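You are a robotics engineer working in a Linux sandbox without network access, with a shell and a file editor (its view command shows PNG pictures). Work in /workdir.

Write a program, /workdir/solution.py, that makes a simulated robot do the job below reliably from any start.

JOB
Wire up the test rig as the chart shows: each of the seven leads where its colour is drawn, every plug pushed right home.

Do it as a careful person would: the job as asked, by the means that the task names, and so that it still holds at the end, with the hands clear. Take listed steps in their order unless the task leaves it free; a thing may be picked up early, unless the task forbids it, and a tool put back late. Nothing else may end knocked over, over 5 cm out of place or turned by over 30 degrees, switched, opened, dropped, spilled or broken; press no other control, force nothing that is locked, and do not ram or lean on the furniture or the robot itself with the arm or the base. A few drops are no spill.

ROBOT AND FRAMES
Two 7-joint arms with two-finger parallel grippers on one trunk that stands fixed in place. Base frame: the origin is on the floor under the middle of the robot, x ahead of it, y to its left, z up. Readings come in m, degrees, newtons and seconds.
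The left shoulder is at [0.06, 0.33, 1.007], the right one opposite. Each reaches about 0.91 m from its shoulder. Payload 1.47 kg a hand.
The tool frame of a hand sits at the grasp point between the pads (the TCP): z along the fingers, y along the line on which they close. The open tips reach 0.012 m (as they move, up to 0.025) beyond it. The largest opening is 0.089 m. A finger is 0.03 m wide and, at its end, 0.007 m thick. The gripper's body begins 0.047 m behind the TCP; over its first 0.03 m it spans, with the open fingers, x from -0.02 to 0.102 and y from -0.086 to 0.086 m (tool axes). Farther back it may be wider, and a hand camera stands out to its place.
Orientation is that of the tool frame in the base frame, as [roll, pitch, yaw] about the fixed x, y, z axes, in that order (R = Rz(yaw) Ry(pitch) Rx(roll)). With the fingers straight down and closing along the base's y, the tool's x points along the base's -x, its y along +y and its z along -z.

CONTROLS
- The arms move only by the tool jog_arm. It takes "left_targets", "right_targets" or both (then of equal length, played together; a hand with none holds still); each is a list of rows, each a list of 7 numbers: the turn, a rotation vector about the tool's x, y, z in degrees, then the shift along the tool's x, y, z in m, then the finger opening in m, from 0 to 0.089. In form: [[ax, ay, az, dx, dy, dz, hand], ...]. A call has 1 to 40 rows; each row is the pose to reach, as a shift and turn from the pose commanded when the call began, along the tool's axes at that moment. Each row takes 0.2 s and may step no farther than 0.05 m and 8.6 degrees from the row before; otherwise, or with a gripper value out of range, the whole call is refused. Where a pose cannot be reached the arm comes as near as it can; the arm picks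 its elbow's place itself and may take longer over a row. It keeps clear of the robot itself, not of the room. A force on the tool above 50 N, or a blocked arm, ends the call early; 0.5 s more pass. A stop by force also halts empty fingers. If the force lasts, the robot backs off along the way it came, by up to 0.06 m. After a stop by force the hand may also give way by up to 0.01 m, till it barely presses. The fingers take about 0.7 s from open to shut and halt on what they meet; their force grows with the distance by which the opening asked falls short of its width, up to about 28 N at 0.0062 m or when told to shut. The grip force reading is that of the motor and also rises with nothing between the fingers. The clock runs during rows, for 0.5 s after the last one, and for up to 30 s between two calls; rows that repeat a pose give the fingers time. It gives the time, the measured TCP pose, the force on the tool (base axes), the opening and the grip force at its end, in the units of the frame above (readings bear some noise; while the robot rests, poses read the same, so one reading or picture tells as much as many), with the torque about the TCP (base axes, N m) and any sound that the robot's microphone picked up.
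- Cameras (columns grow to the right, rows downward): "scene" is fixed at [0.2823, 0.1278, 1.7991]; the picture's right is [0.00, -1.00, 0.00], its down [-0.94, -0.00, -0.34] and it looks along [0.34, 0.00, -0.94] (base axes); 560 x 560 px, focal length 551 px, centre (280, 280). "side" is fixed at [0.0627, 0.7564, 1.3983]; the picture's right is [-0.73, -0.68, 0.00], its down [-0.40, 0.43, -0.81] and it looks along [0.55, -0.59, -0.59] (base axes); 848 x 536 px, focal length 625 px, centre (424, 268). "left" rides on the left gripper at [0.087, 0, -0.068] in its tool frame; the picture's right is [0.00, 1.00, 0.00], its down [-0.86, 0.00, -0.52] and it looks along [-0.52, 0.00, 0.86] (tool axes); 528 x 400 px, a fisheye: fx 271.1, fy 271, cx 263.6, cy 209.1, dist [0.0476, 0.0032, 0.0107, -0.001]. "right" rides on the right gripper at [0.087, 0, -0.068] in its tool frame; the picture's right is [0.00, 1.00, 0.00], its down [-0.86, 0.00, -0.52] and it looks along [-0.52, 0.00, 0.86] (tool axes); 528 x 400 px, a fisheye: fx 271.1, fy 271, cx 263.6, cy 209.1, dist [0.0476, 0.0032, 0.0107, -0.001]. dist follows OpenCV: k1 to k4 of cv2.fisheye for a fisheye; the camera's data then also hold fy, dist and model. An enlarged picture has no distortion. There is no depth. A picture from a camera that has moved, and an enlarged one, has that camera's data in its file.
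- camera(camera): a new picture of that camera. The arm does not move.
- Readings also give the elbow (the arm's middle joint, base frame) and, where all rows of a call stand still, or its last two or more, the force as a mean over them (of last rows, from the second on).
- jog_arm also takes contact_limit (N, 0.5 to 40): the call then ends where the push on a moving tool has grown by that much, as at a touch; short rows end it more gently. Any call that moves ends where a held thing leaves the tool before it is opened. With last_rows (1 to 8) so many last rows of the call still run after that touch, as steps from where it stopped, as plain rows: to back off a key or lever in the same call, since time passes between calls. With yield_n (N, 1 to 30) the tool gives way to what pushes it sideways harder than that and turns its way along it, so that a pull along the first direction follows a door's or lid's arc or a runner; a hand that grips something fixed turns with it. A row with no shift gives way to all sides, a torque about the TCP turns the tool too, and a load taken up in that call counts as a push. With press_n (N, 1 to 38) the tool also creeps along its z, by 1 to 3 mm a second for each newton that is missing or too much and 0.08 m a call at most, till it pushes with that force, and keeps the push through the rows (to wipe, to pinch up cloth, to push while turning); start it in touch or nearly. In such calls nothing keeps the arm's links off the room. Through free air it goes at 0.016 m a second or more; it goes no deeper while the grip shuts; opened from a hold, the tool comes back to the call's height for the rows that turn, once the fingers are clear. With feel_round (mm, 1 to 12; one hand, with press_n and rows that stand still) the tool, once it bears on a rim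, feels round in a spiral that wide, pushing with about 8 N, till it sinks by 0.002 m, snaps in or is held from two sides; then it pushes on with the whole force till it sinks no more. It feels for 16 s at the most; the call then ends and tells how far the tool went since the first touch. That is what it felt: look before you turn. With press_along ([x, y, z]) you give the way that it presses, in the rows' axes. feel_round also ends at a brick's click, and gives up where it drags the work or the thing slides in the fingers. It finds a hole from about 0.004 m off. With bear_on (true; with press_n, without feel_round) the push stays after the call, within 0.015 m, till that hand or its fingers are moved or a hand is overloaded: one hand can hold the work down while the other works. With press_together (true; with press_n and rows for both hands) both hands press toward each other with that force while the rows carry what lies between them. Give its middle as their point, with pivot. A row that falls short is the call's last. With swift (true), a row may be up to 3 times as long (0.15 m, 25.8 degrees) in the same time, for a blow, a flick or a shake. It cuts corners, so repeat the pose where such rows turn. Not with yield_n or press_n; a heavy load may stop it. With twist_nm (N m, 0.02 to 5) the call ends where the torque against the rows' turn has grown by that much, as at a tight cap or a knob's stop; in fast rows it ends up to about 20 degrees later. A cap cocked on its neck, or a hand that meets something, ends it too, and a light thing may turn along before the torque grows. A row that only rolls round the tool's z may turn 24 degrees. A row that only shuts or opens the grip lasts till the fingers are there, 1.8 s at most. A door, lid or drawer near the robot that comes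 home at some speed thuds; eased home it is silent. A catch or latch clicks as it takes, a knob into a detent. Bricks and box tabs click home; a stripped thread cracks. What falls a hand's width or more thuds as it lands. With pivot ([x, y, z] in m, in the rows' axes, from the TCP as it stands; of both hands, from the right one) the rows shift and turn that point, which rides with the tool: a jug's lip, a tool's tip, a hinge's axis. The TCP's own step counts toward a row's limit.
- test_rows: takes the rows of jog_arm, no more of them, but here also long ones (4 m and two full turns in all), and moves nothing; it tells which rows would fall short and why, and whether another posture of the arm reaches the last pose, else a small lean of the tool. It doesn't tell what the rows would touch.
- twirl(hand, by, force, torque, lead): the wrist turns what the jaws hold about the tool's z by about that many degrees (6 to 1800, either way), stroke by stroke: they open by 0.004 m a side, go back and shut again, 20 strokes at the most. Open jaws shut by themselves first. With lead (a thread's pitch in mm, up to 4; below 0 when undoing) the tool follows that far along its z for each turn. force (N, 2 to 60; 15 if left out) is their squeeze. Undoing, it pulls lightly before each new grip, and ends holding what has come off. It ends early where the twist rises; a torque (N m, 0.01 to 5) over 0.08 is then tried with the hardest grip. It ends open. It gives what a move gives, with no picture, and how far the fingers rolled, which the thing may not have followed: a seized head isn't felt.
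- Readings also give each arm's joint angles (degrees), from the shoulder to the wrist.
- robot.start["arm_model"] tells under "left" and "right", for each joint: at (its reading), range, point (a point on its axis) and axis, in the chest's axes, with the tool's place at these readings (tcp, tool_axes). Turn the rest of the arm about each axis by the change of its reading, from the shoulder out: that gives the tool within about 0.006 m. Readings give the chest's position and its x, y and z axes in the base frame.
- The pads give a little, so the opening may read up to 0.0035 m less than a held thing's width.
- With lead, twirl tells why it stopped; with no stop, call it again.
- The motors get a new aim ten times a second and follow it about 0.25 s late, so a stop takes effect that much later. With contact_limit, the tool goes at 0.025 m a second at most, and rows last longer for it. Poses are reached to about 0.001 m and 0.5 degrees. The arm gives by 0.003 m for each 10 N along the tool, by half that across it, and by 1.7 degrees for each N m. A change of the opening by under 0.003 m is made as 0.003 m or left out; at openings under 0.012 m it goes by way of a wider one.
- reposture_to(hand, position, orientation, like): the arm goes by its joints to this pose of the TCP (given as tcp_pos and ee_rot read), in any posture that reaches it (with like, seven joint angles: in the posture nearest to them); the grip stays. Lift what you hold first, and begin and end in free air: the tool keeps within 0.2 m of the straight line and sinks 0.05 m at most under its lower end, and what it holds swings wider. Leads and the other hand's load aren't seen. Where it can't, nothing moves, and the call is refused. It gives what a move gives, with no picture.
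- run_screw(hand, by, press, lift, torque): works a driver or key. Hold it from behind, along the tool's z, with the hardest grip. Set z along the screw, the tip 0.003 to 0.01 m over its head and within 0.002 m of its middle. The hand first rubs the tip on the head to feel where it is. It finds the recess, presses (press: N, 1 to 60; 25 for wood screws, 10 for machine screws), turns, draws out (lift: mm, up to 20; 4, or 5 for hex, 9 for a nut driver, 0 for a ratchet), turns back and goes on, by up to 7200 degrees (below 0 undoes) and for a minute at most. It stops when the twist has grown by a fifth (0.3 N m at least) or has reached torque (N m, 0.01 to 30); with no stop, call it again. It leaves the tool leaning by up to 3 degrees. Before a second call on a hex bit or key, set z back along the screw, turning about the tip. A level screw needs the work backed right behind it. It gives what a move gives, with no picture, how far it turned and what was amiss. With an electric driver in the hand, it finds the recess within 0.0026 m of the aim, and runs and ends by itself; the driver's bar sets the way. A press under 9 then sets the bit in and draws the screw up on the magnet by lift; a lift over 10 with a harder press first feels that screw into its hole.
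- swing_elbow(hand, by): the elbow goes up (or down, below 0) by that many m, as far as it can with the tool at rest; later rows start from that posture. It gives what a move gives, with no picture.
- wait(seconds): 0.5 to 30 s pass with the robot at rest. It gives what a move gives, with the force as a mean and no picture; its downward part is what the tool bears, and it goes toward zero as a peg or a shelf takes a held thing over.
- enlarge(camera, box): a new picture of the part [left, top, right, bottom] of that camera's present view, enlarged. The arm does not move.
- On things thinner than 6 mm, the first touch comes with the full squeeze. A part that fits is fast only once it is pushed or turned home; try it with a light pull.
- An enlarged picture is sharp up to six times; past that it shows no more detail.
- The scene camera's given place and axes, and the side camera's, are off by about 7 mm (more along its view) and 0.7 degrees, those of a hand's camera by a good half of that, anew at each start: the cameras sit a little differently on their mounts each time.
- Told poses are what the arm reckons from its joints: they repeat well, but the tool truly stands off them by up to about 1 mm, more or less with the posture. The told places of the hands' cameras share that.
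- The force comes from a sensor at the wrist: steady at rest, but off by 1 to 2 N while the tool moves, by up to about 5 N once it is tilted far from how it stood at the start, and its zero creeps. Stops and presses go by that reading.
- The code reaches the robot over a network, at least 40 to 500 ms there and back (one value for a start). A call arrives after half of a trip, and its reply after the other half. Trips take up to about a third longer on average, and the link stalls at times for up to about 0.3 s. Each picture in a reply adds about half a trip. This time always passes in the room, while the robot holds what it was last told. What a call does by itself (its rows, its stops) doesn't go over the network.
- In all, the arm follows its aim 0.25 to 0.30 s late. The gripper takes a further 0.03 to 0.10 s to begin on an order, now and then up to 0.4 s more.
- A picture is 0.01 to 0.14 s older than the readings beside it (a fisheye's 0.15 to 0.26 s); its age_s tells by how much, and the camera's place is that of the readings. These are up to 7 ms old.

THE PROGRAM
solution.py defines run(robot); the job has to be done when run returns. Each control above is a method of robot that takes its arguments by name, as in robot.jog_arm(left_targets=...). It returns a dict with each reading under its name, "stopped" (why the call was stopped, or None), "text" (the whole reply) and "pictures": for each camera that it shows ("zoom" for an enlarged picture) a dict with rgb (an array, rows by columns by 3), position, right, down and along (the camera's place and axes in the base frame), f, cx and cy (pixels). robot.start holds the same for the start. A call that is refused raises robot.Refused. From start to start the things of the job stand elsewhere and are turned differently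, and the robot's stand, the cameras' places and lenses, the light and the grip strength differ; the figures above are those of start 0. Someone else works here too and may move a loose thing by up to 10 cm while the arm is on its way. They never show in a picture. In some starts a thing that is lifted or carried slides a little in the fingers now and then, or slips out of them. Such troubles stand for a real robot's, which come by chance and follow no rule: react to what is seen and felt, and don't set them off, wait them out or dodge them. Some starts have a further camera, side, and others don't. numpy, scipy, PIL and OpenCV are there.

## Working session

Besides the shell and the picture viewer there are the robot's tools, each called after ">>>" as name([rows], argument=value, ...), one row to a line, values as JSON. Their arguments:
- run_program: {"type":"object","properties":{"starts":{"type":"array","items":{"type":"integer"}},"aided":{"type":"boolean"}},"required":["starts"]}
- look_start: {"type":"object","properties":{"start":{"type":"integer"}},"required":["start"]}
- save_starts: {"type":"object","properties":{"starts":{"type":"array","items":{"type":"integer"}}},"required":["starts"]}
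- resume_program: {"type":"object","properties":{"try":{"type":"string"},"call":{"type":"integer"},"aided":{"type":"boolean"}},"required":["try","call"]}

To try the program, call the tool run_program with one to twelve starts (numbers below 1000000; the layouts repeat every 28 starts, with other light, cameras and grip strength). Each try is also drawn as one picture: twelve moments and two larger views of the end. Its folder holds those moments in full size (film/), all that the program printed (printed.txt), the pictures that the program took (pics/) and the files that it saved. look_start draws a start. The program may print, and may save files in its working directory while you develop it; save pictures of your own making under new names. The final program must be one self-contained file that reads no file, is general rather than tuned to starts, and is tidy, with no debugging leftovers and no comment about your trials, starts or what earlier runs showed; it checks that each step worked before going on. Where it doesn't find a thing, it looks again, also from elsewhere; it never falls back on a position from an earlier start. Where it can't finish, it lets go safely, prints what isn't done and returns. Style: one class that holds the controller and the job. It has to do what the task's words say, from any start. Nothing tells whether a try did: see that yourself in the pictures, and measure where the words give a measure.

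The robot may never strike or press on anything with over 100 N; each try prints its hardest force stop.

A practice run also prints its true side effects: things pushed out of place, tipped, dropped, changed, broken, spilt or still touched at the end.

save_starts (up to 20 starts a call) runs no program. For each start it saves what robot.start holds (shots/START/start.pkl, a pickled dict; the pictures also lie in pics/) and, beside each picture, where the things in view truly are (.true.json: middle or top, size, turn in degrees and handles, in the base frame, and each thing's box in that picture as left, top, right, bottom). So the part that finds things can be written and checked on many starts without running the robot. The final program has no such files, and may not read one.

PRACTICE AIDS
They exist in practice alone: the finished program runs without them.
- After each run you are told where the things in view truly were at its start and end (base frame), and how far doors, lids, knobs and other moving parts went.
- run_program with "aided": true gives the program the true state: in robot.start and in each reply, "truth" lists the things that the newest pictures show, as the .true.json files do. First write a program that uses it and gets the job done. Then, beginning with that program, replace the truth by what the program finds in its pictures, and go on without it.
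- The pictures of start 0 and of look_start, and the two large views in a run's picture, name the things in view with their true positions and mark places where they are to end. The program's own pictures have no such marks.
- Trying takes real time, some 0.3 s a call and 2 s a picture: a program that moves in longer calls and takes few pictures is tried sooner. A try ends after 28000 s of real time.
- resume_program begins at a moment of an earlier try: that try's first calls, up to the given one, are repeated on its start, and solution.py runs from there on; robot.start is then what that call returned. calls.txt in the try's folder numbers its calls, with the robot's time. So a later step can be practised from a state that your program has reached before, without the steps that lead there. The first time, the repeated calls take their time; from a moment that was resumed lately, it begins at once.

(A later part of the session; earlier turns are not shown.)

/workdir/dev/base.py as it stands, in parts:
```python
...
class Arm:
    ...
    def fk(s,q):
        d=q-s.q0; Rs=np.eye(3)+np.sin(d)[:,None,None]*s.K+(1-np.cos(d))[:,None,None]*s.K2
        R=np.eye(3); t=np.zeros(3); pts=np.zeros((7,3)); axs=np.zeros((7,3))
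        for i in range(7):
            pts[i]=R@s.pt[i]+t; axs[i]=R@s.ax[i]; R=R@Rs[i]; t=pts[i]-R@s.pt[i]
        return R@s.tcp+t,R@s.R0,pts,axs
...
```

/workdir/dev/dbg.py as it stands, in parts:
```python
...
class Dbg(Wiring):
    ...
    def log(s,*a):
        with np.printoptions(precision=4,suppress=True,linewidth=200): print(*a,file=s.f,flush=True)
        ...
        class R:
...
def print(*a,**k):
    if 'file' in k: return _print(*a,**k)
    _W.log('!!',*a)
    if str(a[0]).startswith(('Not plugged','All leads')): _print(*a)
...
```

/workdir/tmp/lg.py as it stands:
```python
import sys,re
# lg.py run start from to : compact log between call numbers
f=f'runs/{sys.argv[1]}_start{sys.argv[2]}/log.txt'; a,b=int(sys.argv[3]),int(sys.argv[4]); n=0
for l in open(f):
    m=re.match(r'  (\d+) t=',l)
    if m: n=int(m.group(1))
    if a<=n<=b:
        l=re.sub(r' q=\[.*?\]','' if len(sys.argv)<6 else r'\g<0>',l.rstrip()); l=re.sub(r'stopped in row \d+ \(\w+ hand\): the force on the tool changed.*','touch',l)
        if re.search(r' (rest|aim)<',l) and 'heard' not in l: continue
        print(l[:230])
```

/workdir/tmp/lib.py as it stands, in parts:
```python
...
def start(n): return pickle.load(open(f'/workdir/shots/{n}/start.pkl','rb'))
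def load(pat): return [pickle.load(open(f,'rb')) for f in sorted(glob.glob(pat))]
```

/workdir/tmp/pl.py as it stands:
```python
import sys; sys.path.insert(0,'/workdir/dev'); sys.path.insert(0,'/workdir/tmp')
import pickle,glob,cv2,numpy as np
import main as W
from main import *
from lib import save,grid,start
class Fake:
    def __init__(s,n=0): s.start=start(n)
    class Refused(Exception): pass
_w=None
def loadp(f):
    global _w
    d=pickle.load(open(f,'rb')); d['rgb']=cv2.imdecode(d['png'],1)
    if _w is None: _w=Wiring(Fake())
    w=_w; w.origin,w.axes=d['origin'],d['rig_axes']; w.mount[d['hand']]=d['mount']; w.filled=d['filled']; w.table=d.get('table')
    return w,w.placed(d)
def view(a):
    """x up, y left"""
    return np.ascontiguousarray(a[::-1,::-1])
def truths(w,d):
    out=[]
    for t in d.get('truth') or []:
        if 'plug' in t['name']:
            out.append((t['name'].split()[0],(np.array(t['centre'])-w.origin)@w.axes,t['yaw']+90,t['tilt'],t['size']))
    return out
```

```bash
cd /workdir && grep "PUSH.*FAIL" runs/037_start*/log.txt | cut -c10-330 | sed 's/log.txt: *PUSH//'
```

```text
start13/ hub 1 L50 FAIL (-0.2,-0.2)-1.8:8 (0.2,-1.4)-1.0:8 1.0:8 1.7:11 2.2:14 4.1:15 (-0.0,-2.1)4.2:19 | -2.4:5 -2.3:9 -2.3:13 -2.4:16 (-0.6,-3.2)-2.2:20 | miss [ 0. -0.]
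start15/ hub 1 L80 FAIL (-0.9,0.1)7.3:5 7.7:9 9.0:10 11.0:13 11.0:17 (-4.5,0.1)11.0:25 | 10.0:1 12.5:0 14.9:1 14.9:7 14.8:10 14.7:17 (2.3,0.4)14.6:20 | miss [0. 0.]
start17/ jig - L79 FAIL  miss [ 0.  -0.2]
start17/ hub 3 L66 FAIL (-0.5,-0.6)8.5:3 8.5:6 8.5:9 8.5:12 | (-0.8,-0.4)8.5:8 (-0.6,0.0)8.5:9 (-1.0,-1.1)8.6:9 (-0.8,-0.1)8.4:9 (-0.7,-1.3)8.6:9 (-0.6,-0.2)8.6:9 (-0.9,-1.0)8.7:8 (-0.8,-0.2)8.6:9 (-0.7,-0.6)8.8:9 (-0.7,0.1)8.6:9 (-1.2,-0.7)8.9:8 (0.1,-0.2)8.7:9 (-0.8,-2.2)8.6:9 (-0.9,-0.1)8.6:10 (-0.8,-2.
start17/ hub 3 L66 FAIL (0.7,-0.0)7.9:0 8.7:3 8.6:6 8.6:10 8.7:13 8.7:16 (0.5,-1.3)8.7:21 | 6.4:3 6.4:7 6.3:11 6.5:13 6.5:18 (0.9,-0.5)6.9:20 | miss [-0.9  0.6]
start17/ hub 3 L60 FAIL (-0.5,-0.6)7.9:0 8.7:5 8.6:8 8.6:12 8.7:15 (-0.4,-1.5)8.9:19 (-0.3,-1.7)9.0:25 | 7.5:6 7.6:9 7.8:14 8.0:17 (1.3,-1.7)8.1:20 | miss [-0.9  0.6]
start20/ supply + L60 FAIL (-0.6,0.1)-2.9:10 (-2.1,0.3)-2.7:10 (2.3,0.7)-0.2:3 1.6:5 5.9:2 6.3:7 6.5:11 7.1:14 8.1:16 (2.0,1.0)9.1:20 | miss [0. 0.]
start20/ supply - L68 FAIL (0.2,0.8)1.9:4 3.4:5 7.2:3 7.7:6 8.7:10 9.6:13 11.2:13 11.5:18 (-0.6,1.3)11.6:21 | 11.7:4 11.6:9 11.6:12 11.4:17 (5.6,1.4)11.7:20 | miss [0. 1.]
start20/ supply - L58 FAIL (0.8,0.9)0.7:3 2.7:5 6.9:2 7.9:6 8.5:9 9.0:12 11.1:13 11.2:17 (0.2,1.1)12.0:19 | miss [0. 1.]
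start20/ supply - L58 FAIL (1.0,1.3)1.8:4 3.8:6 7.6:3 8.6:7 9.0:9 10.0:13 11.7:14 12.0:17 (0.5,1.5)13.2:20* | miss [0. 1.]
start20/ supply - L52 FAIL (0.9,1.2)1.4:6 2.4:8 3.1:12 3.2:15 (0.5,1.3)3.5:19 (0.4,1.2)3.6:22 | 5.1:5 8.9:4 8.9:7 8.9:12 9.2:15 (-0.2,1.5)9.4:18 (-0.3,1.3)9.6:22 | miss [0. 1.]
start20/ supply - L60 FAIL (0.6,0.9)2.2:4 3.5:6 7.4:3 8.1:7 8.8:10 9.3:13 11.4:14 12.2:17 (-0.0,1.3)12.8:20* | miss [0. 1.]
start22/ hub 1 L68 FAIL (-0.1,-0.6)3.4:10 (-0.4,-0.8)3.1:8 (0.5,-0.1)4.8:5 5.2:8 5.2:8 5.2:8 5.2:8 5.2:8 5.2:8 5.2:8 5.2:8 5.2:8 5.2:8 5.2:8 5.2:8 5.2:8 5.2:8 5.2:8 5.2:8 | (0.5,-0.2)5.2:7 (0.5,-0.1)5.1:7 (1.2,-0.9)3.5:10 (1.2,0.0)4.5:5 5.2:8 5.2:8 5.2:8 5.2:8 5.2:8 5.2:8 5.3:8 5.3:8 5.3:8 5.3:8 5.3:8 5.3:
start22/ hub 1 L70 FAIL (0.3,0.1)-20.3:0 -20.3:0 -20.3:0 -20.3:0 -20.3:0 -20.3:0 -20.3:0 -20.3:0 -20.3:0 -20.3:0 -20.3:0 -20.3:0 -20.3:0 -20.3:0 -20.3:0 -20.3:0 -20.3:0 | (-1.3,-0.1)-20.7:0 -20.7:0 -20.7:0 -20.7:0 -20.7:0 -20.7:0 -20.7:0 -20.7:0 -20.7:0 -20.7:0 -20.7:0 -20.7:0 -20.7:0 -20.7:0 -20.7:0 -20.7
start22/ hub 1 L70 FAIL (0.2,0.2)-19.5:0 -19.5:-0 -19.5:0 -19.5:0 -19.5:-0 -19.5:-0 -19.5:0 -19.5:0 -19.5:0 -19.5:-0 -19.5:-0 -19.5:0 -19.5:-0 -19.5:-0 -19.5:0 -19.5:0 -19.5:0 | (-1.6,0.5)-20.1:0 -20.1:0 -20.1:0 -20.1:0 -20.1:0 -20.1:0 -20.1:0 -20.1:0 -20.1:0 -20.1:0 -20.1:0 -20.1:0 -20.1:0 -20.1:0 -20.1:0
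start25/ supply + L60 FAIL (-0.7,0.1)-2.3:7 (-1.9,0.4)-2.3:7 (1.0,0.7)-2.2:7 (-0.9,-1.8)0.2:3 2.2:4 3.2:6 6.7:4 6.8:7 6.8:11 7.2:13 8.2:14 8.5:16 (-1.7,-2.2)9.5:19 | miss [0. 0.]
start25/ jig DATA L64 FAIL (-0.3,0.0)2.7:8 (-0.9,-0.2)2.7:8 (1.1,0.0)2.7:7 (-0.9,-0.5)2.7:8 (-0.5,0.5)2.6:8 (0.1,-1.2)3.0:7 (0.2,0.9)2.6:7 (-1.7,-0.8)2.9:7 (-1.4,0.9)2.7:7 (1.2,-1.2)2.9:7 (1.1,0.6)2.7:7 (-2.1,0.0)2.5:8 (1.9,-0.4)2.5:7 (-0.0,-1.6)3.6:6 3.5:10 4.2:13 | (-0.4,2.1)2.7:11 (-0.9,-1.5)2.9:7 (-1.1
start25/ jig DATA L72 FAIL (-0.3,0.1)1.3:8 (-1.4,-0.0)1.4:8 (0.5,0.3)1.5:7 (-1.0,-0.5)1.3:8 (-1.3,1.4)1.5:8 (-0.6,-0.5)1.2:8 (-0.3,0.7)1.3:8 (-1.9,-1.0)1.3:8 (-2.0,0.8)1.3:8 (1.0,-0.5)1.2:8 (0.7,1.0)1.2:8 (-2.2,0.2)1.1:8 (1.4,0.4)1.3:8 (-1.2,-1.1)1.3:8 (-0.5,1.3)1.2:8 (-1.2,-1.5)1.6:7 (-1.6,2.0)1.5:8 (0.7,
start25/ purple phone L60 FAIL  miss [ 0.  -2.1]
start25/ purple phone L72 FAIL (-0.9,-0.9)1.4:5 1.8:7 2.4:9 3.0:11 3.3:13 3.7:14 4.0:17 (-1.6,-0.4)4.0:19 (-2.3,-0.2)6.0:20* | miss [ 0.  -2.1]
start25/ purple phone L64 FAIL (-1.4,-2.1)9.9:-0 12.2:-0 15.2:-0 17.1:-0 19.5:-0 22.4:-0 25.4:-0 26.8:1 26.9:5 27.0:7 27.0:11 27.0:13 27.0:17 (-1.8,-2.1)27.1:19 (-1.7,-2.1)27.1:22 | miss [ 0.  -1.9]
start25/ purple phone L60 FAIL (-0.7,-2.2)9.7:0 11.9:-0 14.1:-0 16.3:0 19.6:-0 21.8:0 24.5:0 26.9:0 29.8:0 31.7:0 33.4:2 | miss [ 0.  -1.9]
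start25/ purple phone L60 FAIL (-0.9,-2.2)9.1:0 11.0:0 14.3:0 16.3:0 18.8:0 21.8:0 23.9:0 26.8:0 28.9:-0 32.0:0 32.6:2 | miss [ 0.  -1.9]
start25/ purple phone L70 FAIL  miss [ 0.  -1.9]
```

```bash
cd /workdir && cat tmp/pv.py; grep -n "pic.*gauge\|^==\|held\|PUSH" runs/037_start15/log.txt | sed -n '/DATA/,$p' | head -40 | cut -c1-140; grep -n "pic.*gauge\|^==\|held\|PUSH" runs/037_start20/log.txt | head -40 | cut -c1-200
```

```text
import sys
from pl import *
# pv.py run start:pic ... : raw pictures side by side
ims=[]
for a in sys.argv[2:]:
    s,k=a.split(':'); f=glob.glob(f'runs/{sys.argv[1]}_start{s}/p{int(k):03d}_*.pkl')[0]
    im=cv2.imdecode(pickle.load(open(f,'rb'))['png'],1)[:,:,::-1]; im=cv2.resize(im,None,fx=400/im.shape[0],fy=400/im.shape[0],interpolation=cv2.INTER_AREA).copy()
    cv2.putText(im,a,(3,16),0,0.6,(0,0,255),2); ims.append(im)
rows=[[]]
for im in ims:
    if sum(i.shape[1] for i in rows[-1])+im.shape[1]>1860: rows.append([])
    rows[-1].append(im)
rows=[np.hstack(r) for r in rows]; W_=max(r.shape[1] for r in rows)
cv2.imwrite('tmp/m.png',np.vstack([np.pad(r,((0,0),(0,W_-r.shape[1]),(0,0))) for r in rows]))
328:== white jig DATA call 394 real 1320
341:  pic 42 gauge
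342:  held 14 lean 92/68 tip -2.2 -25.8 roll 0 true tilt 14 vs 37 err [-0.1 -0.7 12.2]
380:  pic 47 gauge
381:  held 17 lean 89/75 tip -3.2 -34.5 roll 0 true tilt 16 vs 34 err [-1.7 -0.4  4. ]
430:== white jig DATA call 494 real 1712
465:  pic 59 gauge
466:  held 16 lean 88/68 tip -3.0 -34.3 roll 0 true tilt 1 vs 33 err [-3.2 -1.1  3.3]
486:  pic 62 gauge
487:  held 17 lean 89/75 tip -3.2 -34.5 roll 0 true tilt 1 vs 34 err [-0.3  0.2  2.3]
539:== white jig DATA call 602 real 2084
553:  pic 72 gauge
554:  held 15 lean 88/68 tip -3.0 -34.3 roll 0 true tilt 1 vs 33 err [-3.  -1.3  3.1]
577:  pic 76 gauge
578:  held 19 lean 89/75 tip -3.2 -34.5 roll 0 true tilt 3 vs 34 err [-1.5 -0.8  3.2]
652:== white hub 1 call 716 real 2548
701:  759 t=1300 shift<_m r [-58.6 -288.4 38.0 | -4 19.6 10] F=[-0.4, 1.4, 0.5] gap=0.0 q=[-5, -3, 25, 159, 56, 3, -30, 1.3] stopped in row 
702:!! white to hub 1: the right hand did not arrive (stopped in row 3 (right hand): the held thing left the tool; the commanded pose is now
733:  pic 98 gauge
734:  held 7 lean 80/60 tip -7.2 -39.5 roll 0 true tilt 5 vs 25 err [-12.8  -2.4   0.8]
744:  PUSH hub 1 L80 FAIL (-0.9,0.1)7.3:5 7.7:9 9.0:10 11.0:13 11.0:17 (-4.5,0.1)11.0:25 | 10.0:1 12.5:0 14.9:1 14.9:7 14.8:10 14.7:17 (2.3,
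765:== white hub 1 call 830 real 2950
862:== white hub 1 call 920 real 3267
959:== green hub 2 call 1010 real 3551
32:== red supply + call 43 real 195
45:  pic 14 gauge
46:  held 41 lean 60/60 tip -4.5 -43.2 roll 0 true tilt 6 vs 5 err [1.3 0.  0.4]
51:  PUSH supply + L60 FAIL (-0.6,0.1)-2.9:10 (-2.1,0.3)-2.7:10 (2.3,0.7)-0.2:3 1.6:5 5.9:2 6.3:7 6.5:11 7.1:14 8.1:16 (2.0,1.0)9.1:20 | miss [0. 0.]
54:  pic 15 gauge
55:  held 41 lean 64/60 tip -4.5 -45.5 roll 0 true tilt 11 vs 9 err [1.7 0.9 0.1]
60:  PUSH supply + L64 OK (0.6,0.4)1.1:5 3.4:6 7.5:3 8.4:6 9.3:10 9.8:12 (0.9,0.9)14.5:8* 14.4:13 | miss [0.  0.4]
63:== red meter A call 87 real 398
77:  pic 18 gauge
78:  held 35 lean 54/60 tip -7.5 -42.2 roll 0 true tilt 0 vs 1 err [ 1.2  0.2 -0.1]
83:  PUSH meter A L54 OK (0.7,1.0)2.3:4 4.1:4 8.1:3 8.8:6 9.4:9 10.2:12 10.5:13 (0.8,1.4)15.3:12* | miss [0. 1.]
86:== black supply - call 116 real 521
103:  pic 21 gauge
104:  held 33 lean 68/68 tip -5.0 -44.1 roll 0 true tilt 14 vs 13 err [ 0.7  0.6 -0. ]
113:  PUSH supply - L68 FAIL (0.2,0.8)1.9:4 3.4:5 7.2:3 7.7:6 8.7:10 9.6:13 11.2:13 11.5:18 (-0.6,1.3)11.6:21 | 11.7:4 11.6:9 11.6:12 11.4:17 (5.6,1.4)11.7:20 | miss [0. 1.]
116:  pic 22 gauge
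117:  held 26 lean 58/68 tip -11.0 -43.3 roll 0 true tilt 4 vs 3 err [ 1.8 -0.2 -0.1]
122:  PUSH supply - L58 FAIL (0.8,0.9)0.7:3 2.7:5 6.9:2 7.9:6 8.5:9 9.0:12 11.1:13 11.2:17 (0.2,1.1)12.0:19 | miss [0. 1.]
125:  pic 23 gauge
126:  held 26 lean 58/68 tip -10.7 -43.3 roll 0 true tilt 4 vs 3 err [ 1.1 -0.5 -0.3]
131:  PUSH supply - L58 FAIL (1.0,1.3)1.8:4 3.8:6 7.6:3 8.6:7 9.0:9 10.0:13 11.7:14 12.0:17 (0.5,1.5)13.2:20* | miss [0. 1.]
153:  pic 26 gauge
154:  held 23 lean 52/68 tip -11.0 -37.8 roll 0 true tilt 10 vs 3 err [ 4.  -0.5  0.9]
163:  PUSH supply - L52 FAIL (0.9,1.2)1.4:6 2.4:8 3.1:12 3.2:15 (0.5,1.3)3.5:19 (0.4,1.2)3.6:22 | 5.1:5 8.9:4 8.9:7 8.9:12 9.2:15 (-0.2,1.5)9.4:18 (-0.3,1.3)9.6:22 | miss [0. 1.]
166:  pic 27 gauge
167:  held 27 lean 58/68 tip -11.5 -37.1 roll 0 true tilt 3 vs 3 err [ 0.9 -0.3 -0.5]
232:== black supply - call 301 real 1264
246:  pic 38 gauge
247:  held 35 lean 60/60 tip -4.2 -43.2 roll 0 true tilt 6 vs 5 err [1.8 0.5 0.2]
252:  PUSH supply - L60 FAIL (0.6,0.9)2.2:4 3.5:6 7.4:3 8.1:7 8.8:10 9.3:13 11.4:14 12.2:17 (-0.0,1.3)12.8:20* | miss [0. 1.]
255:  pic 39 gauge
256:  held 32 lean 60/60 tip -3.7 -42.7 roll 0 true tilt 5 vs 5 err [1.7 0.  0.9]
261:  PUSH supply - L60 OK (1.2,1.1)2.1:4 5.1:3 7.3:5 7.6:8 8.6:11 9.3:15 11.0:16 (0.6,1.3)12.7:18* | miss [0.  1.1]
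264:== black jig - call 346 real 1412
332:  pic 48 gauge
333:  held 34 lean 58/60 tip -5.0 -41.7 roll 0 true tilt 3 vs 3 err [ 1.1 -0.2  0.3]
338:  PUSH jig - L58 OK (1.1,0.4)1.2:5 3.5:6 7.6:3 8.7:6 9.3:10 10.4:14 (1.3,0.9)14.5:11* 14.3:16 | miss [0.  0.4]
341:== grey supply 12V call 422 real 1689
356:  pic 51 gauge
357:  held 34 lean 62/60 tip -4.0 -36.0 roll 0 true tilt 8 vs 7 err [ 1.4 -0.7 -0.2]
```

```bash
cd /workdir && python tmp/pv.py 037 15:42 15:47 15:59 15:62 20:14 20:21 20:38 20:40
```

```text
(no output)
```

View /workdir/tmp/m.png

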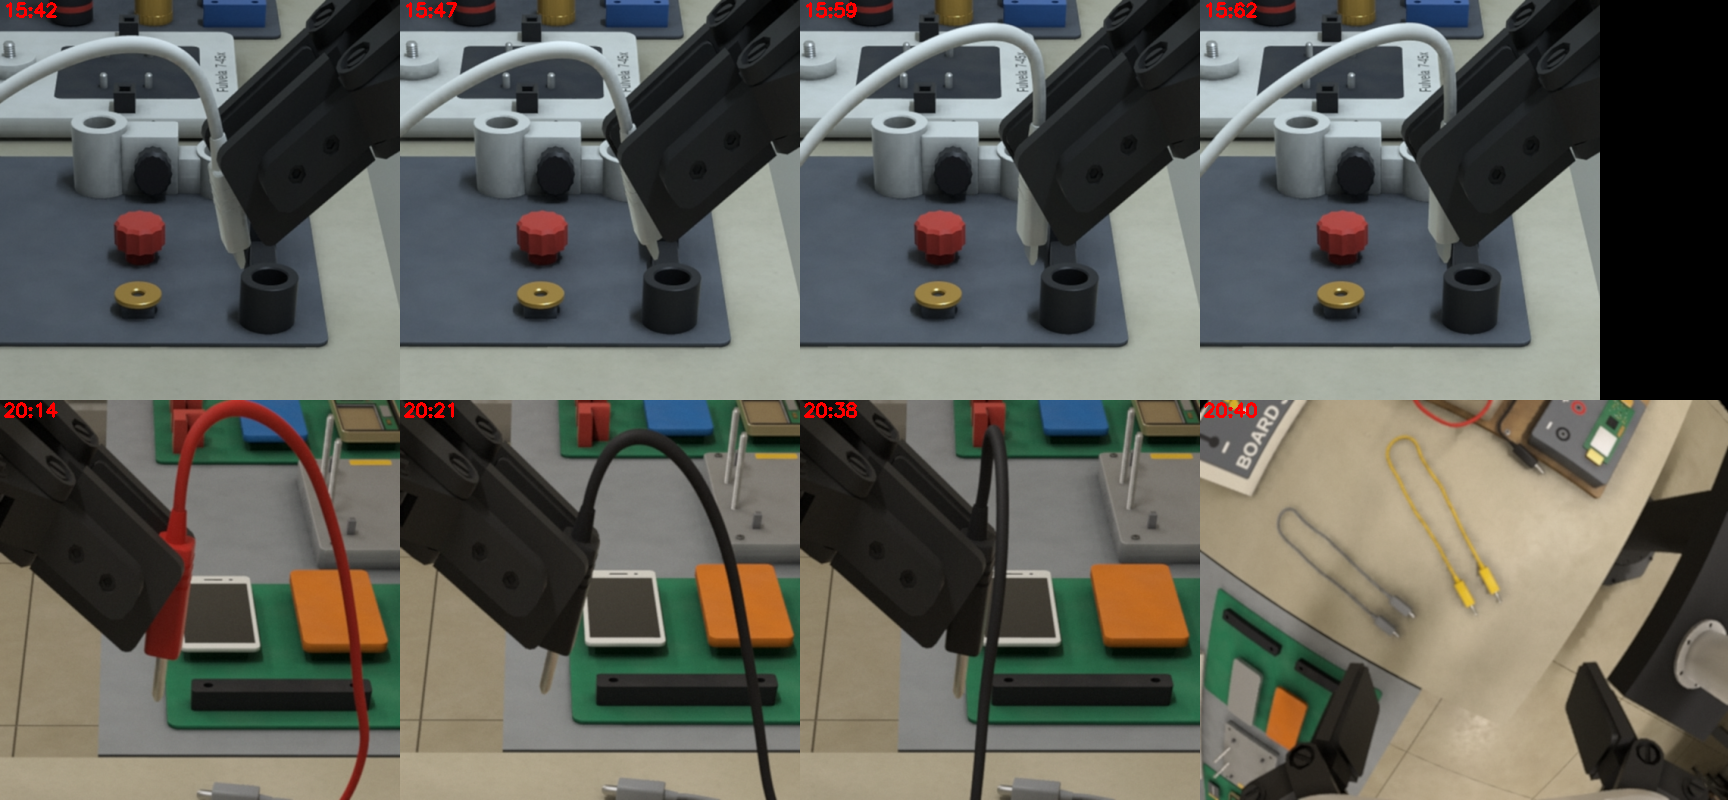

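```bash
cd /workdir && python - <<'E'
import re,glob,collections
rows=collections.defaultdict(list)
for f in sorted(glob.glob('runs/037_start*/log.txt')):
    for l in open(f):
        if 'PUSH' in l and '*' in l:
            name=re.search(r'PUSH (.*) L\d',l).group(1); ok=' OK ' in l
            t=re.sub(r'\([^)]*\)','',l.split(' OK ' if ok else ' FAIL ')[1].split('miss')[0]).split()
            i=[k for k,x in enumerate(t) if '*' in x][0]
            re_='|' in t[:i]
            a=[x for x in t[:i] if x!='|'][-1:]; 
            if not a: rows[name].append('first'); continue
            d0,f0=map(float,a[0].split(':')); d1,f1=map(float,t[i][:-1].split(':'))
            rows[name].append(f"{d1-d0:.1f}/{f0:.0f}>{f1:.0f}"+('R' if re_ else '')+('' if ok else '!'))
for k,v in rows.items(): print(k,' '.join(v))
E
python tmp/lg.py 037 22 560 640 q | cut -c1-260 | grep -v "detect\|pic" | head -50
```

```text
supply + 4.0/15>13 4.2/14>11 4.4/13>10 4.2/14>10 4.3/13>10 4.1/16>14 4.7/12>8 4.6/13>11 4.8/12>9 3.8/15>13 3.9/14>10 4.7/12>8 4.6/14>10
meter A 4.2/14>12 3.8/14>12 4.6/14>11 4.3/13>10 4.0/14>10 4.7/16>12 4.8/13>12 4.2/14>11 4.2/13>10 3.8/19>16 4.2/15>12 3.6/15>13
supply - 4.6/14>12 3.7/16>13 3.6/12>12R 4.0/14>9 4.1/14>11 4.2/14>11 1.2/17>20! 0.6/17>20! 1.7/16>18 4.2/14>12 4.2/13>11 4.2/15>13 4.0/15>12 4.1/15>12
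jig - 4.2/15>13 4.0/15>10 4.1/14>11R 4.3/12>8 4.7/14>10R 4.1/16>13 4.1/14>11 4.1/13>10 3.8/15>11 4.0/15>12 4.6/13>9 4.0/15>13
supply 12V 4.3/14>12 4.2/14>10 4.6/13>11 3.7/16>15 4.2/14>11 4.0/15>13 4.1/14>12 1.3/9>11R 4.0/15>12 4.6/14>12 4.1/15>14 4.2/14>9 4.1/15>12
jig + 4.4/12>9 4.1/13>8 4.4/14>11 3.9/16>11 4.3/14>10 4.0/15>12 3.8/14>11 3.9/15>10 4.4/12>8 4.1/14>12 3.7/12>8R 4.3/14>10
meter COM 4.3/15>11 4.5/18>16 4.1/15>11 4.2/15>12 3.5/13>11 4.2/18>14 4.5/14>10 4.1/14>11 3.8/15>11 4.1/14>11 4.4/14>11 4.1/15>14
hub 12V 4.0/15>11 4.3/14>11 4.4/13>10 4.1/14>9 4.6/12>10 4.0/15>13 4.0/15>10 4.6/13>9 4.3/13>10 4.2/14>10 4.0/15>13 3.8/15>12
jig DATA 2.5/14>14 3.4/14>12 3.3/13>10 2.5/15>15 4.3/14>12 3.3/14>12 3.4/14>13 3.0/15>14 1.8/14>15 4.4/14>10 3.3/14>13 2.5/16>17R 3.7/13>12 2.5/14>14R
hub 1 4.1/14>9 3.3/15>11 1.5/8>9R 1.8/10>9R 4.0/13>10 3.8/16>13 4.2/13>10 3.0/14>15 3.2/15>14 3.9/14>10 4.0/13>10
hub 2 3.4/13>11 4.2/14>13 3.7/13>10 4.2/13>11 3.9/14>9 4.1/15>13 4.1/13>9 4.2/15>12 4.7/14>11 2.3/16>16 4.0/15>11
purple phone 3.4/15>14 3.6/14>13 1.7/16>17 3.2/15>13 3.5/13>13 3.4/15>14 3.5/15>14R 3.5/14>13 3.5/15>14 2.0/19>20!
hub 3 4.3/14>10 4.1/15>12 1.7/6>8R 4.1/15>12 3.2/17>16 4.4/12>9 4.2/14>11 3.6/16>12 4.0/14>9
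pink phone 3.5/14>13 3.8/13>12 3.3/13>12 2.2/14>15 3.2/14>14R 3.9/14>12 3.3/15>14 2.5/15>16 3.7/14>13
  560 t=921 shift<_m r [13.7 -398.6 12.3 | 100 -19.8 0] F=[0.3, 0.1, -0.4] gap=17.1 q=[1, 17, -1, 129, -35, 36, -71, 1.27]
  561 t=923 touch_down<shift r [13.6 -397.8 0.6 | 100 -20.1 -0] F=[0.4, 0.0, 0.2] gap=17.1 q=[2, 18, -1, 130, -37, 34, -68, 1.27] touch
  562 t=924 fingers<let_go r [13.5 -397.8 0.6 | 100 -20.1 -0] F=[0.4, -0.1, -0.1] gap=25.2 q=[2, 18, -1, 130, -37, 34, -68, 1.27]
  563 t=926 let_go<shift r [13.8 -397.8 50.5 | 100 -20.1 -0] F=[0.4, 0.0, -0.2] gap=25.2 q=[1, 11, 1, 129, -32, 40, -74, 1.28]
>> take A [  14. -404.    0.] 104
  574 t=941 reach_for<take r [10.3 -388.4 25.3 | 104 -22.0 -0] F=[0.5, -0.1, -0.2] gap=26.9 q=[7, 14, -4, 131, -37, 36, -71, 1.28]
  575 t=944 touch_down<reach_for r [10.4 -389.8 0.4 | 104 -21.9 0] F=[0.5, 0.1, 0.3] gap=26.9 q=[7, 18, -5, 131, -39, 33, -68, 1.27] touch
  576 t=946 fingers<take r [10.3 -389.8 0.8 | 104 -22.0 0] F=[0.1, -0.2, 1.1] gap=16.8 q=[7, 18, -5, 131, -39, 33, -68, 1.27]
  577 t=952 gauge<deliver r [19.8 -239.5 214.5 | 12 55.0 0] F=[0.2, -0.3, -0.4] gap=17.1 q=[-17, -18, 37, 141, 157, 1, -144, 1.3]
  held 23 lean 68/68 tip -4.7 -38.3 roll 0 true tilt 12 vs 13 err [-0.7 -0.  -2.2]
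  579 t=956 approach<push_in r [-19.0 -159.4 103.5 | 0 68.3 -0] F=[0.3, -0.2, -0.3] gap=17.1 q=[-49, -77, 106, 141, 176, 8, -86, 1.06]
  580 t=957 approach<push_in r [-19.1 -159.2 103.6 | 0 68.3 -0] F=[0.3, -0.3, -0.3] gap=17.1 q=[-49, -77, 106, 141, 176, 8, -86, 1.06] right hand out of reach, approached as far as the arm can: row 1
  581 t=958 push_in<push_in r [-19.0 -158.1 79.0 | 0 68.0 0] F=[0.3, -0.2, -0.3] gap=17.1 q=[-50, -81, 111, 140, 176, 9, -80, 1.04]
  582 t=961 peck<push_in r [-18.5 -158.9 70.9 | 0 67.9 -0] F=[0.8, 0.0, 0.2] gap=17.1 q=[-49, -84, 112, 139, 174, 9, -74, 1.02] touch
  602 t=986 ease_off<ease_off r [-18.6 -158.8 68.6 | 0 68.4 -0] F=[1.0, 1.3, 7.4] gap=16.8 q=[-49, -84, 113, 139, 176, 9, -75, 1.01]
  623 t=1013 ease_off<ease_off r [-18.0 -158.7 68.5 | -0 68.5 -0] F=[1.1, 0.2, 7.5] gap=16.8 q=[-49, -85, 113, 139, 174, 9, -73, 1.01]
  PUSH hub 1 L68 FAIL (-0.1,-0.6)3.4:10 (-0.4,-0.8)3.1:8 (0.5,-0.1)4.8:5 5.2:8 5.2:8 5.2:8 5.2:8 5.2:8 5.2:8 5.2:8 5.2:8 5.2:8 5.2:8 5.2:8 5.2:8 5.2:8 5.2:8 5.2:8 5.2:8 | (0.5,-0.2)5.2:7 (0.5,-0.1)5.1:7 (1.2,-0.9)3.5:10 (1.2,0.0)4
  624 t=1016 deliver<take r [-18.3 -158.1 94.0 | 0 67.8 -0] F=[0.4, -0.1, -0.4] gap=16.8 q=[-48, -83, 110, 141, 165, 10, -67, 1.03]
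  625 t=1018 gauge<deliver r [19.7 -240.5 215.5 | 12 55.1 0] F=[0.3, -0.2, -0.3] gap=16.8 q=[-50, -54, 71, 152, 118, 31, -78, 1.2]
  held 23 lean 70/68 tip -3.7 -38.1 roll 0 true tilt 13 vs 15 err [-0.4  0.2 -1.8]
  627 t=1022 approach<push_in r [-19.7 -158.7 102.5 | -0 70.0 -0] F=[0.2, -0.3, -0.2] gap=16.8 q=[-47, -83, 109, 141, 172, 8, -74, 1.03]
  628 t=1023 approach<push_in r [-19.7 -158.8 102.8 | -0 70.0 -0] F=[0.4, -0.2, -0.3] gap=16.8 q=[-48, -82, 108, 141, 173, 8, -77, 1.03] right hand out of reach, approached as far as the arm can: row 1
  629 t=1024 push_in<push_in r [-19.7 -158.6 93.8 | -0 70.0 -0] F=[0.5, -0.3, -0.3] gap=16.8 q=[-48, -83, 110, 140, 174, 8, -76, 1.02] right hand out of reach, approached as far as the arm can: row 2 (row 2: the arm would meet the
  630 t=1026 peck<push_in r [-19.8 -158.5 93.9 | -0 70.0 -0] F=[0.6, -0.2, -0.4] gap=16.8 q=[-48, -83, 110, 140, 174, 8, -76, 1.02] right hand out of reach, approached as far as the arm can: row 4 (row 4: the arm would meet the ro
```

```bash
cd /workdir && python - <<'E'
import re,glob,collections
out=collections.Counter()
for f in sorted(glob.glob('runs/037_start*/log.txt')):
    L=open(f).read().split('\n'); g=None; ap=[]
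    for l in L:
        q=re.search(r'q=(\[.*?\])',l)
        if 'gauge<' in l: g=q.group(1); ap=[]; h=l.split()[3]
        elif 'approach<' in l: ap.append(q.group(1))
        elif 'peck<' in l: last=q.group(1)
        elif 'PUSH' in l:
            e=eval(last)[-1]; sw=len(ap)>1
            name=re.search(r'PUSH (.*) L\d+',l).group(0)[5:]
            out[(h,sw,e<1.15)]+=1
            if e<1.15 or (sw and f.endswith('14/log.txt')): print(f[14:16],h,name,g,ap[0] if ap else '',last)
print(out)
E
grep -c "out of reach" runs/037_start*/log.txt; cat tmp/ik2.py | head -50
```

```text
13 l meter COM L60 [21, 2, 14, 146, 44, -27, -28, 1.3] [43, 51, 11, 88, 78, -48, -51, 1.15] [43, 54, 10, 89, 74, -48, -45, 1.14]
13 r jig DATA L68 [36, -10, -14, 160, 22, -26, -16, 1.3] [61, 49, -1, 108, 71, -57, -23, 1.16] [62, 54, -2, 106, 70, -59, -20, 1.14]
13 r hub 2 L83 [20, -10, 0, 160, 16, -26, -10, 1.3] [33, 53, 13, 134, 42, -95, -3, 1.14] [57, 59, -10, 133, 50, -84, 14, 1.11]
14 l hub 12V L68 [65, -20, -40, 162, 41, -30, -40, 1.3] [83, 39, -21, 142, 64, -56, 5, 1.2] [70, 44, -9, 139, 62, -64, 6, 1.18]
14 r jig DATA L66 [-25, -24, 62, 161, 14, -19, 16, 1.28] [-58, -82, 108, 115, 30, 9, 63, 1.03] [-90, -43, 145, 108, -85, 36, 142, 1.19]
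14 r hub 1 L66 [-47, -28, 80, 151, -1, -16, 35, 1.27] [-51, -72, 111, 140, 23, -9, 67, 1.08] [-64, -49, 114, 128, -97, 17, 165, 1.18]
14 r hub 2 L70 [-15, -15, 60, 157, 46, -23, -14, 1.3] [-67, -59, 133, 134, 76, -32, 11, 1.13] [-92, -51, 157, 130, 72, -52, 4, 1.16]
14 r purple phone L60 [-45, -23, 86, 150, 25, -16, 10, 1.28] [-94, -48, 118, 114, 25, -8, 27, 1.19] [-114, -34, 135, 103, -94, 8, 126, 1.23]
14 r hub 3 L70 [-19, -18, 61, 159, 38, -21, -6, 1.29] [-65, -58, 130, 144, 61, -33, 27, 1.13] [-90, -50, 154, 138, 64, -53, 14, 1.16]
14 r pink phone L60 [-46, -25, 84, 150, 17, -16, 18, 1.27] [-75, -48, 108, 125, 24, -6, 34, 1.19] [-96, -27, 126, 115, -95, 14, 131, 1.25]
15 l supply - L77 [-20, -23, 52, 164, 11, -21, 15, 1.29] [-80, -70, 118, 130, 38, -31, 43, 1.08] [-106, -54, 150, 122, 54, -53, 8, 1.14]
15 l jig - L77 [-44, -26, 74, 154, -5, -18, 34, 1.28] [-60, -78, 120, 149, 38, -31, 62, 1.04] [-103, -53, 159, 137, 58, -67, 16, 1.14]
15 r hub 1 L80 [47, -27, -27, 169, 37, -27, -38, 1.29] [60, 48, -8, 147, 51, -83, 16, 1.17] [65, 56, -12, 143, 53, -82, 21, 1.13]
17 l meter A L62 [8, -8, 2, 136, 140, 4, -141, 1.31] [-82, -86, 102, 121, 142, 26, -58, 1.02] [-90, -68, 111, 116, 162, 17, -94, 1.1]
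17 l jig - L68 [7, -8, 3, 136, 140, 3, -141, 1.3] [-70, -84, 105, 151, 171, 41, -84, 1.03] [-69, -91, 110, 150, 176, 41, -79, 0.98]
17 l hub 12V L62 [15, -8, -6, 136, 142, 2, -144, 1.3] [-57, -83, 106, 135, 142, 16, -50, 1.03] [-64, -74, 110, 130, 165, 10, -79, 1.07]
17 r hub 3 L66 [3, -4, 25, 134, -108, 12, 119, 1.3] [-28, 77, 63, 81, -170, -41, 81, 1.05] [7, 60, 0, 86, -98, -67, 36, 1.11]
17 r hub 3 L66 [46, 6, 4, 137, 70, -32, -44, 1.29] [-9, 59, 23, 87, -116, -54, 45, 1.12] [-4, 62, 16, 85, -111, -57, 40, 1.1]
19 l meter A L74 [56, -4, -32, 152, 27, -26, -19, 1.3] [72, 63, -32, 93, 93, -43, -27, 1.1] [60, 63, -16, 91, 82, -54, -25, 1.1]
20 r jig DATA L68 [-13, -21, 59, 161, 44, -21, -8, 1.29] [72, 57, 5, 89, 89, -67, -38, 1.12] [72, 61, 4, 87, 87, -67, -34, 1.1]
20 r hub 1 L70 [-28, -29, 77, 156, 40, -14, 5, 1.27] [-56, -65, 129, 124, 110, -27, -18, 1.1] [-78, -54, 153, 124, 88, -48, -4, 1.14]
21 r purple phone L60 [33, -1, -4, 150, 33, -26, -21, 1.3] [-32, 88, 97, 55, -36, 74, -72, 1.02] [-14, 58, 26, 56, 40, 73, -103, 1.12]
22 r hub 1 L68 [-17, -18, 37, 141, 157, 1, -144, 1.3] [-49, -77, 106, 141, 176, 8, -86, 1.06] [-49, -84, 112, 139, 174, 9, -74, 1.02]
22 r hub 1 L70 [-50, -54, 71, 152, 118, 31, -78, 1.2] [-47, -83, 109, 141, 172, 8, -74, 1.03] [-48, -83, 110, 140, 174, 8, -76, 1.02]
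22 r hub 1 L70 [-51, -56, 71, 152, 117, 33, -77, 1.19] [-47, -83, 109, 141, 171, 8, -72, 1.02] [-48, -83, 110, 140, 175, 8, -77, 1.02]
22 r hub 1 L62 [-16, -17, 36, 141, 156, 1, -143, 1.3] [-54, -63, 104, 139, 175, 7, -98, 1.13] [-52, -76, 111, 140, 164, 11, -71, 1.06]
23 r jig DATA L68 [9, -16, 28, 164, 37, -25, -14, 1.3] [44, 59, 31, 98, 66, -80, -37, 1.12] [53, 58, 19, 98, 70, -73, -30, 1.12]
24 l jig - L75 [47, -28, -18, 170, 46, -27, -39, 1.29] [62, 46, -24, 167, 35, -87, 32, 1.18] [64, 55, -24, 163, 37, -88, 38, 1.14]
24 r jig DATA L68 [-14, -22, 61, 161, 43, -20, -5, 1.29] [70, 57, 8, 89, 86, -69, -37, 1.12] [71, 61, 6, 87, 86, -68, -35, 1.1]
25 l meter COM L68 [24, -4, -3, 153, 17, -26, -10, 1.3] [48, 48, -3, 106, 59, -50, -23, 1.16] [47, 52, -2, 105, 56, -52, -19, 1.14]
25 r hub 1 L60 [-75, -42, 80, 138, -63, -33, 90, 1.23] [-147, -61, 140, 91, -80, -87, 41, 1.11] [-156, -60, 153, 89, -87, -79, 38, 1.11]
25 r hub 2 L77 [-23, -10, 51, 157, 19, -24, -2, 1.3] [-86, -58, 140, 136, 59, -50, 22, 1.13] [-99, -59, 153, 131, 59, -60, 18, 1.12]
25 r purple phone L60 [-64, -17, 92, 148, 8, -20, 15, 1.29] [-170, -68, 144, 36, -88, -78, 89, 1.08] [-99, -59, 153, 131, 59, -60, 18, 1.12]
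Counter({('l', False, False): 52, ('l', True, False): 45, ('r', True, False): 44, ('r', False, False): 18, ('r', True, True): 17, ('l', True, True): 9})
runs/037_start13/log.txt:16
runs/037_start14/log.txt:11
runs/037_start15/log.txt:11
runs/037_start16/log.txt:12
runs/037_start17/log.txt:18
runs/037_start19/log.txt:16
runs/037_start20/log.txt:8
runs/037_start21/log.txt:21
runs/037_start22/log.txt:20
runs/037_start23/log.txt:18
runs/037_start24/log.txt:13
runs/037_start25/log.txt:23
import sys; sys.path.insert(0,'dev')
from base import *
st=pickle.load(open('shots/0/start.pkl','rb'))
A={h:Arm(st['arm_model'][h],np.array(st['chest position'])) for h in('left','right')}
for h,sg in(('left',1),('right',-1)):
  for seed in([80,-40,-46,120,-28,88,-135],[-30,30,50,110,-30,88,-140]):
    q=np.radians(seed)
    for p,yaw,lean in(([0.50,0.36,1.04],0,-15),([0.48,0.12,1.04],0,-10),([0.55,0.0,1.02],75,-10),([0.52,0.08,0.98],0,25),([0.56,0.10,1.0],25,-30)):
        p=np.array(p)*[1,sg,1]+([0,0.1,0] if sg<0 else 0)
        q,ok=A[h].ik(p,tool(yaw*sg,lean),q); print(h,ok,np.degrees(q).round(),A[h].fk(q)[2][3])
```

```bash
cd /workdir && grep -n "class Arm" -A48 dev/base.py | head -80; grep -h "out of reach" runs/037_start*/log.txt | grep -v "approach<" | sed 's/.*t=[0-9]* \([a-z_<]*\) .*out of reach, approached as far as the arm can/\1/' | sed 's/[0-9.]\+/N/g' | cut -c1-110 | sort | uniq -c | sort -rn | head -20
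```

```text
102:class Arm:
103-    def __init__(s,m,chest):
104-        s.q0=np.radians(m['at']); s.lim=np.radians(m['range']); s.pt=np.array(m['point'])+chest
105-        s.ax=np.array([unit(a) for a in m['axis']]); s.tcp=np.array(m['tcp'])+chest
106-        s.R0=Rot.from_matrix(np.array(m['tool_axes']).T).as_matrix()
107-        s.K=np.array([[[0,-a[2],a[1]],[a[2],0,-a[0]],[-a[1],a[0],0]] for a in s.ax]); s.K2=s.K@s.K
108-    def fk(s,q):
109-        d=q-s.q0; Rs=np.eye(3)+np.sin(d)[:,None,None]*s.K+(1-np.cos(d))[:,None,None]*s.K2
110-        R=np.eye(3); t=np.zeros(3); pts=np.zeros((7,3)); axs=np.zeros((7,3))
111-        for i in range(7):
112-            pts[i]=R@s.pt[i]+t; axs[i]=R@s.ax[i]; R=R@Rs[i]; t=pts[i]-R@s.pt[i]
113-        return R@s.tcp+t,R@s.R0,pts,axs
114-    def ik(s,p,R,q,margin=np.radians(4),it=80):
115-        q=np.array(q,float); lo=s.lim[:,0]+margin; hi=s.lim[:,1]-margin
116-        for _ in range(it):
117-            p1,R1,pts,axs=s.fk(q)
118-            e=np.r_[p-p1,0.3*Rot.from_matrix(R@R1.T).as_rotvec()]
119-            if e@e<1e-8: return q,True
120-            J=np.vstack([np.cross(axs,p1-pts).T,0.3*axs.T])
121-            for _ in range(2):
122-                dq=J.T@np.linalg.solve(J@J.T+1e-4*np.eye(6),e)
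123-                st=((q<=lo+1e-9)&(dq<0))|((q>=hi-1e-9)&(dq>0))
124-                if not st.any(): break
125-                J[:,st]=0
126-            q=np.clip(q+dq*min(1,0.4/max(1e-9,np.abs(dq).max())),lo,hi)
127-        return q,False
     55 rest<work_on: row N (row N: joint N, N at its end (N is at the shoulder); short by N m and N degrees)
      4 rest<run: row N (row N: joint N, N at its end (N is at the shoulder); short by N m and N degrees)
      2 rest<work_on: row N (row N: joint N at its end (N is at the shoulder); short by N m and N degrees)
      2 push_in<push_in: row N (row N: the arm would meet the robot's body; short by N m and N degrees)
      2 peck<push_in: row N (row N: the arm would meet the robot's body; short by N m and N degrees)
      2 let_go<fill: row N (row N: joint N, N at its end (N is at the shoulder); short by N m and N degrees)
      2 deliver<take: row N (row N: the arm is stretched; short by N m and N degrees)
      1 !! white to hub N: the right hand did not arrive (out of reach)
      1 !! green to purple phone: the right hand did not arrive (out of reach)
      1 !! black to jig -: the left hand did not arrive (out of reach)
```

```bash
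cd /workdir && cat > tmp/q1.py <<'E'
import sys,re,glob; sys.path.insert(0,'dev')
from base import *
from scipy.optimize import least_squares
st=pickle.load(open('shots/0/start.pkl','rb'))
A=Arm(st['arm_model']['right'],np.array(st['chest position']))
like=np.radians([25,-10,0,155,30,-30,-20])
res=[]
for f in sorted(glob.glob('runs/037_start*/log.txt')):
    for l in open(f):
        if 'gauge<' in l:
            q=np.radians(eval(re.search(r'q=(\[.*?\])',l).group(1))[:7]); p,R,_,_=A.fk(q)
            def e(x):
                p1,R1,_,_=A.fk(x); return np.r_[(p1-p)*300,100*Rot.from_matrix(R@R1.T).as_rotvec(),x-like]
            q2=least_squares(e,like).x
            dev=[(np.linalg.norm(A.fk(x)[0]-p),np.degrees(Rot.from_matrix(R@A.fk(x)[1].T).magnitude())) for x in np.linspace(q,q2,15)]
            res.append((*np.max(dev,0),np.degrees(q).round(),np.degrees(q2).round()))
res.sort(key=lambda r:-r[0])
print(len(res),np.percentile([r[0] for r in res],[50,75,90]).round(3))
for r in res[:12]+res[12::16]: print(round(r[0],3),round(r[1]),r[2],r[3])
E
python tmp/q1.py; grep -h "rest<work_on.*out of reach" -B3 runs/037_start14/log.txt | head -12 | cut -c1-200
```

```text
212 [0.009 0.054 0.093]
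0.252 33 [-75. -42.  80. 138. -63. -33.  90.] [ 35.   4.   5. 140.  57. -28. -38.]
0.205 41 [-112.   27.  141.  152. -109.   27.  108.] [ 35.  -9.  17. 155.  67. -33. -36.]
0.157 29 [-107.   19.  124.  142. -120.   16.  112.] [ 28.  -6.   6. 154.  40. -27. -23.]
0.152 27 [ -18.   -5.   45.  134. -110.   12.  122.] [ 40.   7.  10. 137.  70. -34. -43.]
0.151 26 [  40.    6.   -8.  124. -101.   16.  114.] [ 42.  17.  10. 121.  80. -34. -55.]
0.15 26 [ -28.   -5.   54.  133. -110.   10.  122.] [ 40.   7.   9. 137.  70. -33. -44.]
0.15 28 [   6.    6.   27.  125. -101.   19.  112.] [ 41.  17.  11. 121.  81. -34. -56.]
0.149 26 [  36.    6.   -5.  124. -101.   16.  113.] [ 41.  17.  10. 121.  80. -34. -56.]
0.146 26 [   6.   -4.   22.  134. -108.   13.  119.] [ 40.   7.  10. 136.  71. -33. -45.]
0.145 26 [-113.   16.  129.  141. -121.   13.  115.] [ 28.  -6.   6. 153.  41. -26. -24.]
0.145 25 [   3.   -4.   25.  134. -108.   12.  119.] [ 40.   6.  10. 137.  71. -33. -45.]
0.124 18 [   8.   -8.    2.  136.  140.    4. -141.] [ 27.  -6. -32. 155. -29. -26.  14.]
0.115 17 [-47. -28.  80. 151.  -1. -16.  35.] [ 40.   5.  12. 139.  72. -35. -43.]
0.079 11 [-55. -24.  65. 154. -37. -27.  50.] [ 28.  -6.   5. 154.  36. -27. -21.]
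0.066 9 [-63. -16.  83. 150.  -9. -22.  25.] [ 30.   1.   4. 146.  44. -26. -28.]
0.042 7 [-36. -18.  71. 155.  22. -21.   6.] [ 34.  -2.  11. 148.  60. -31. -35.]
0.023 4 [-19. -18.  61. 159.  38. -21.  -6.] [ 34.  -6.  14. 153.  64. -32. -35.]
0.013 2 [-10. -18.  50. 162.  37. -23.  -8.] [ 31.  -9.  15. 158.  59. -31. -32.]
0.009 1 [ 51. -35. -31. 170.  52. -27. -55.] [ 30. -32. -21. 174.  20. -21. -26.]
0.006 1 [ 48. -35. -29. 171.  48. -25. -52.] [ 31. -32. -22. 174.  19. -21. -27.]
0.004 0 [ -8.  15.  11. 110.  -4.  55.   8.] [ 18.  15. -17. 110.   5.  55.   2.]
0.002 0 [ 65.  -4. -40. 152.  27. -26. -20.] [ 25.  -3.  -3. 153.  20. -25. -13.]
0.001 0 [ 46. -13. -30. 161.  18. -26. -18.] [ 32. -12. -19. 161.   8. -25.  -9.]
0.001 0 [ 35. -33. -23. 174.  29. -21. -35.] [ 30. -32. -22. 175.  20. -20. -28.]
0.0 0 [ 22.  -8.   3. 158.  24. -26. -14.] [ 27.  -8.  -1. 158.  26. -26. -16.]
  cannot follow [ 0.05  0.05  0.3  -0.14  0.    0.  ] (row 2: joint 6 at its end (1 is at the shoulder); short by 0.011 m an
  cannot follow [ 0.05  0.05  0.3  -0.14  0.    0.  ] (row 2: joint 1, 6 at its end (1 is at the shoulder); short by 0.019 m
  cannot follow [ 0.05  0.05  0.3  -0.14  0.    0.  ] (row 3: joint 1, 6 at its end (1 is at the shoulder); short by 0.008 m
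  90 t=137 rest<work_on l [-75.9 171.9 264.5 | -47 12.2 -0] F=[-0.5, 0.3, 0.2] gap=18.9 q=[110, -66, -60, 109, 124, -95, -176, 1.15] left hand out of reach, approached as far as the arm can: row 8 (ro
--
  cannot follow [ 0.05 -0.02  0.3   0.03  0.    0.  ] (row 2: joint 6 at its end (1 is at the shoulder); short by 0.014 m an
  cannot follow [ 0.05 -0.02  0.3   0.03  0.    0.  ] (row 2: joint 6 at its end (1 is at the shoulder); short by 0.026 m an
  cannot follow [ 0.05 -0.02  0.3   0.03  0.    0.  ] (row 3: joint 6 at its end (1 is at the shoulder); short by 0.01 m and
  272 t=478 rest<work_on l [-83.7 150.8 268.3 | -50 11.5 0] F=[0.0, 0.6, 0.6] gap=18.9 q=[-68, 64, 120, 110, 125, -94, -175, 1.16] left hand out of reach, approached as far as the arm can: row 8 (row 
--
  cannot follow [-0.08 -0.19  0.3   0.38  0.    0.  ] (row 2: joint 3, 5 at its end (1 is at the shoulder); short by 0.034 m
  cannot follow [-0.08 -0.19  0.3   0.38  0.    0.  ] (row 1: joint 3, 5 at its end (1 is at the shoulder); short by 0.007 m
```

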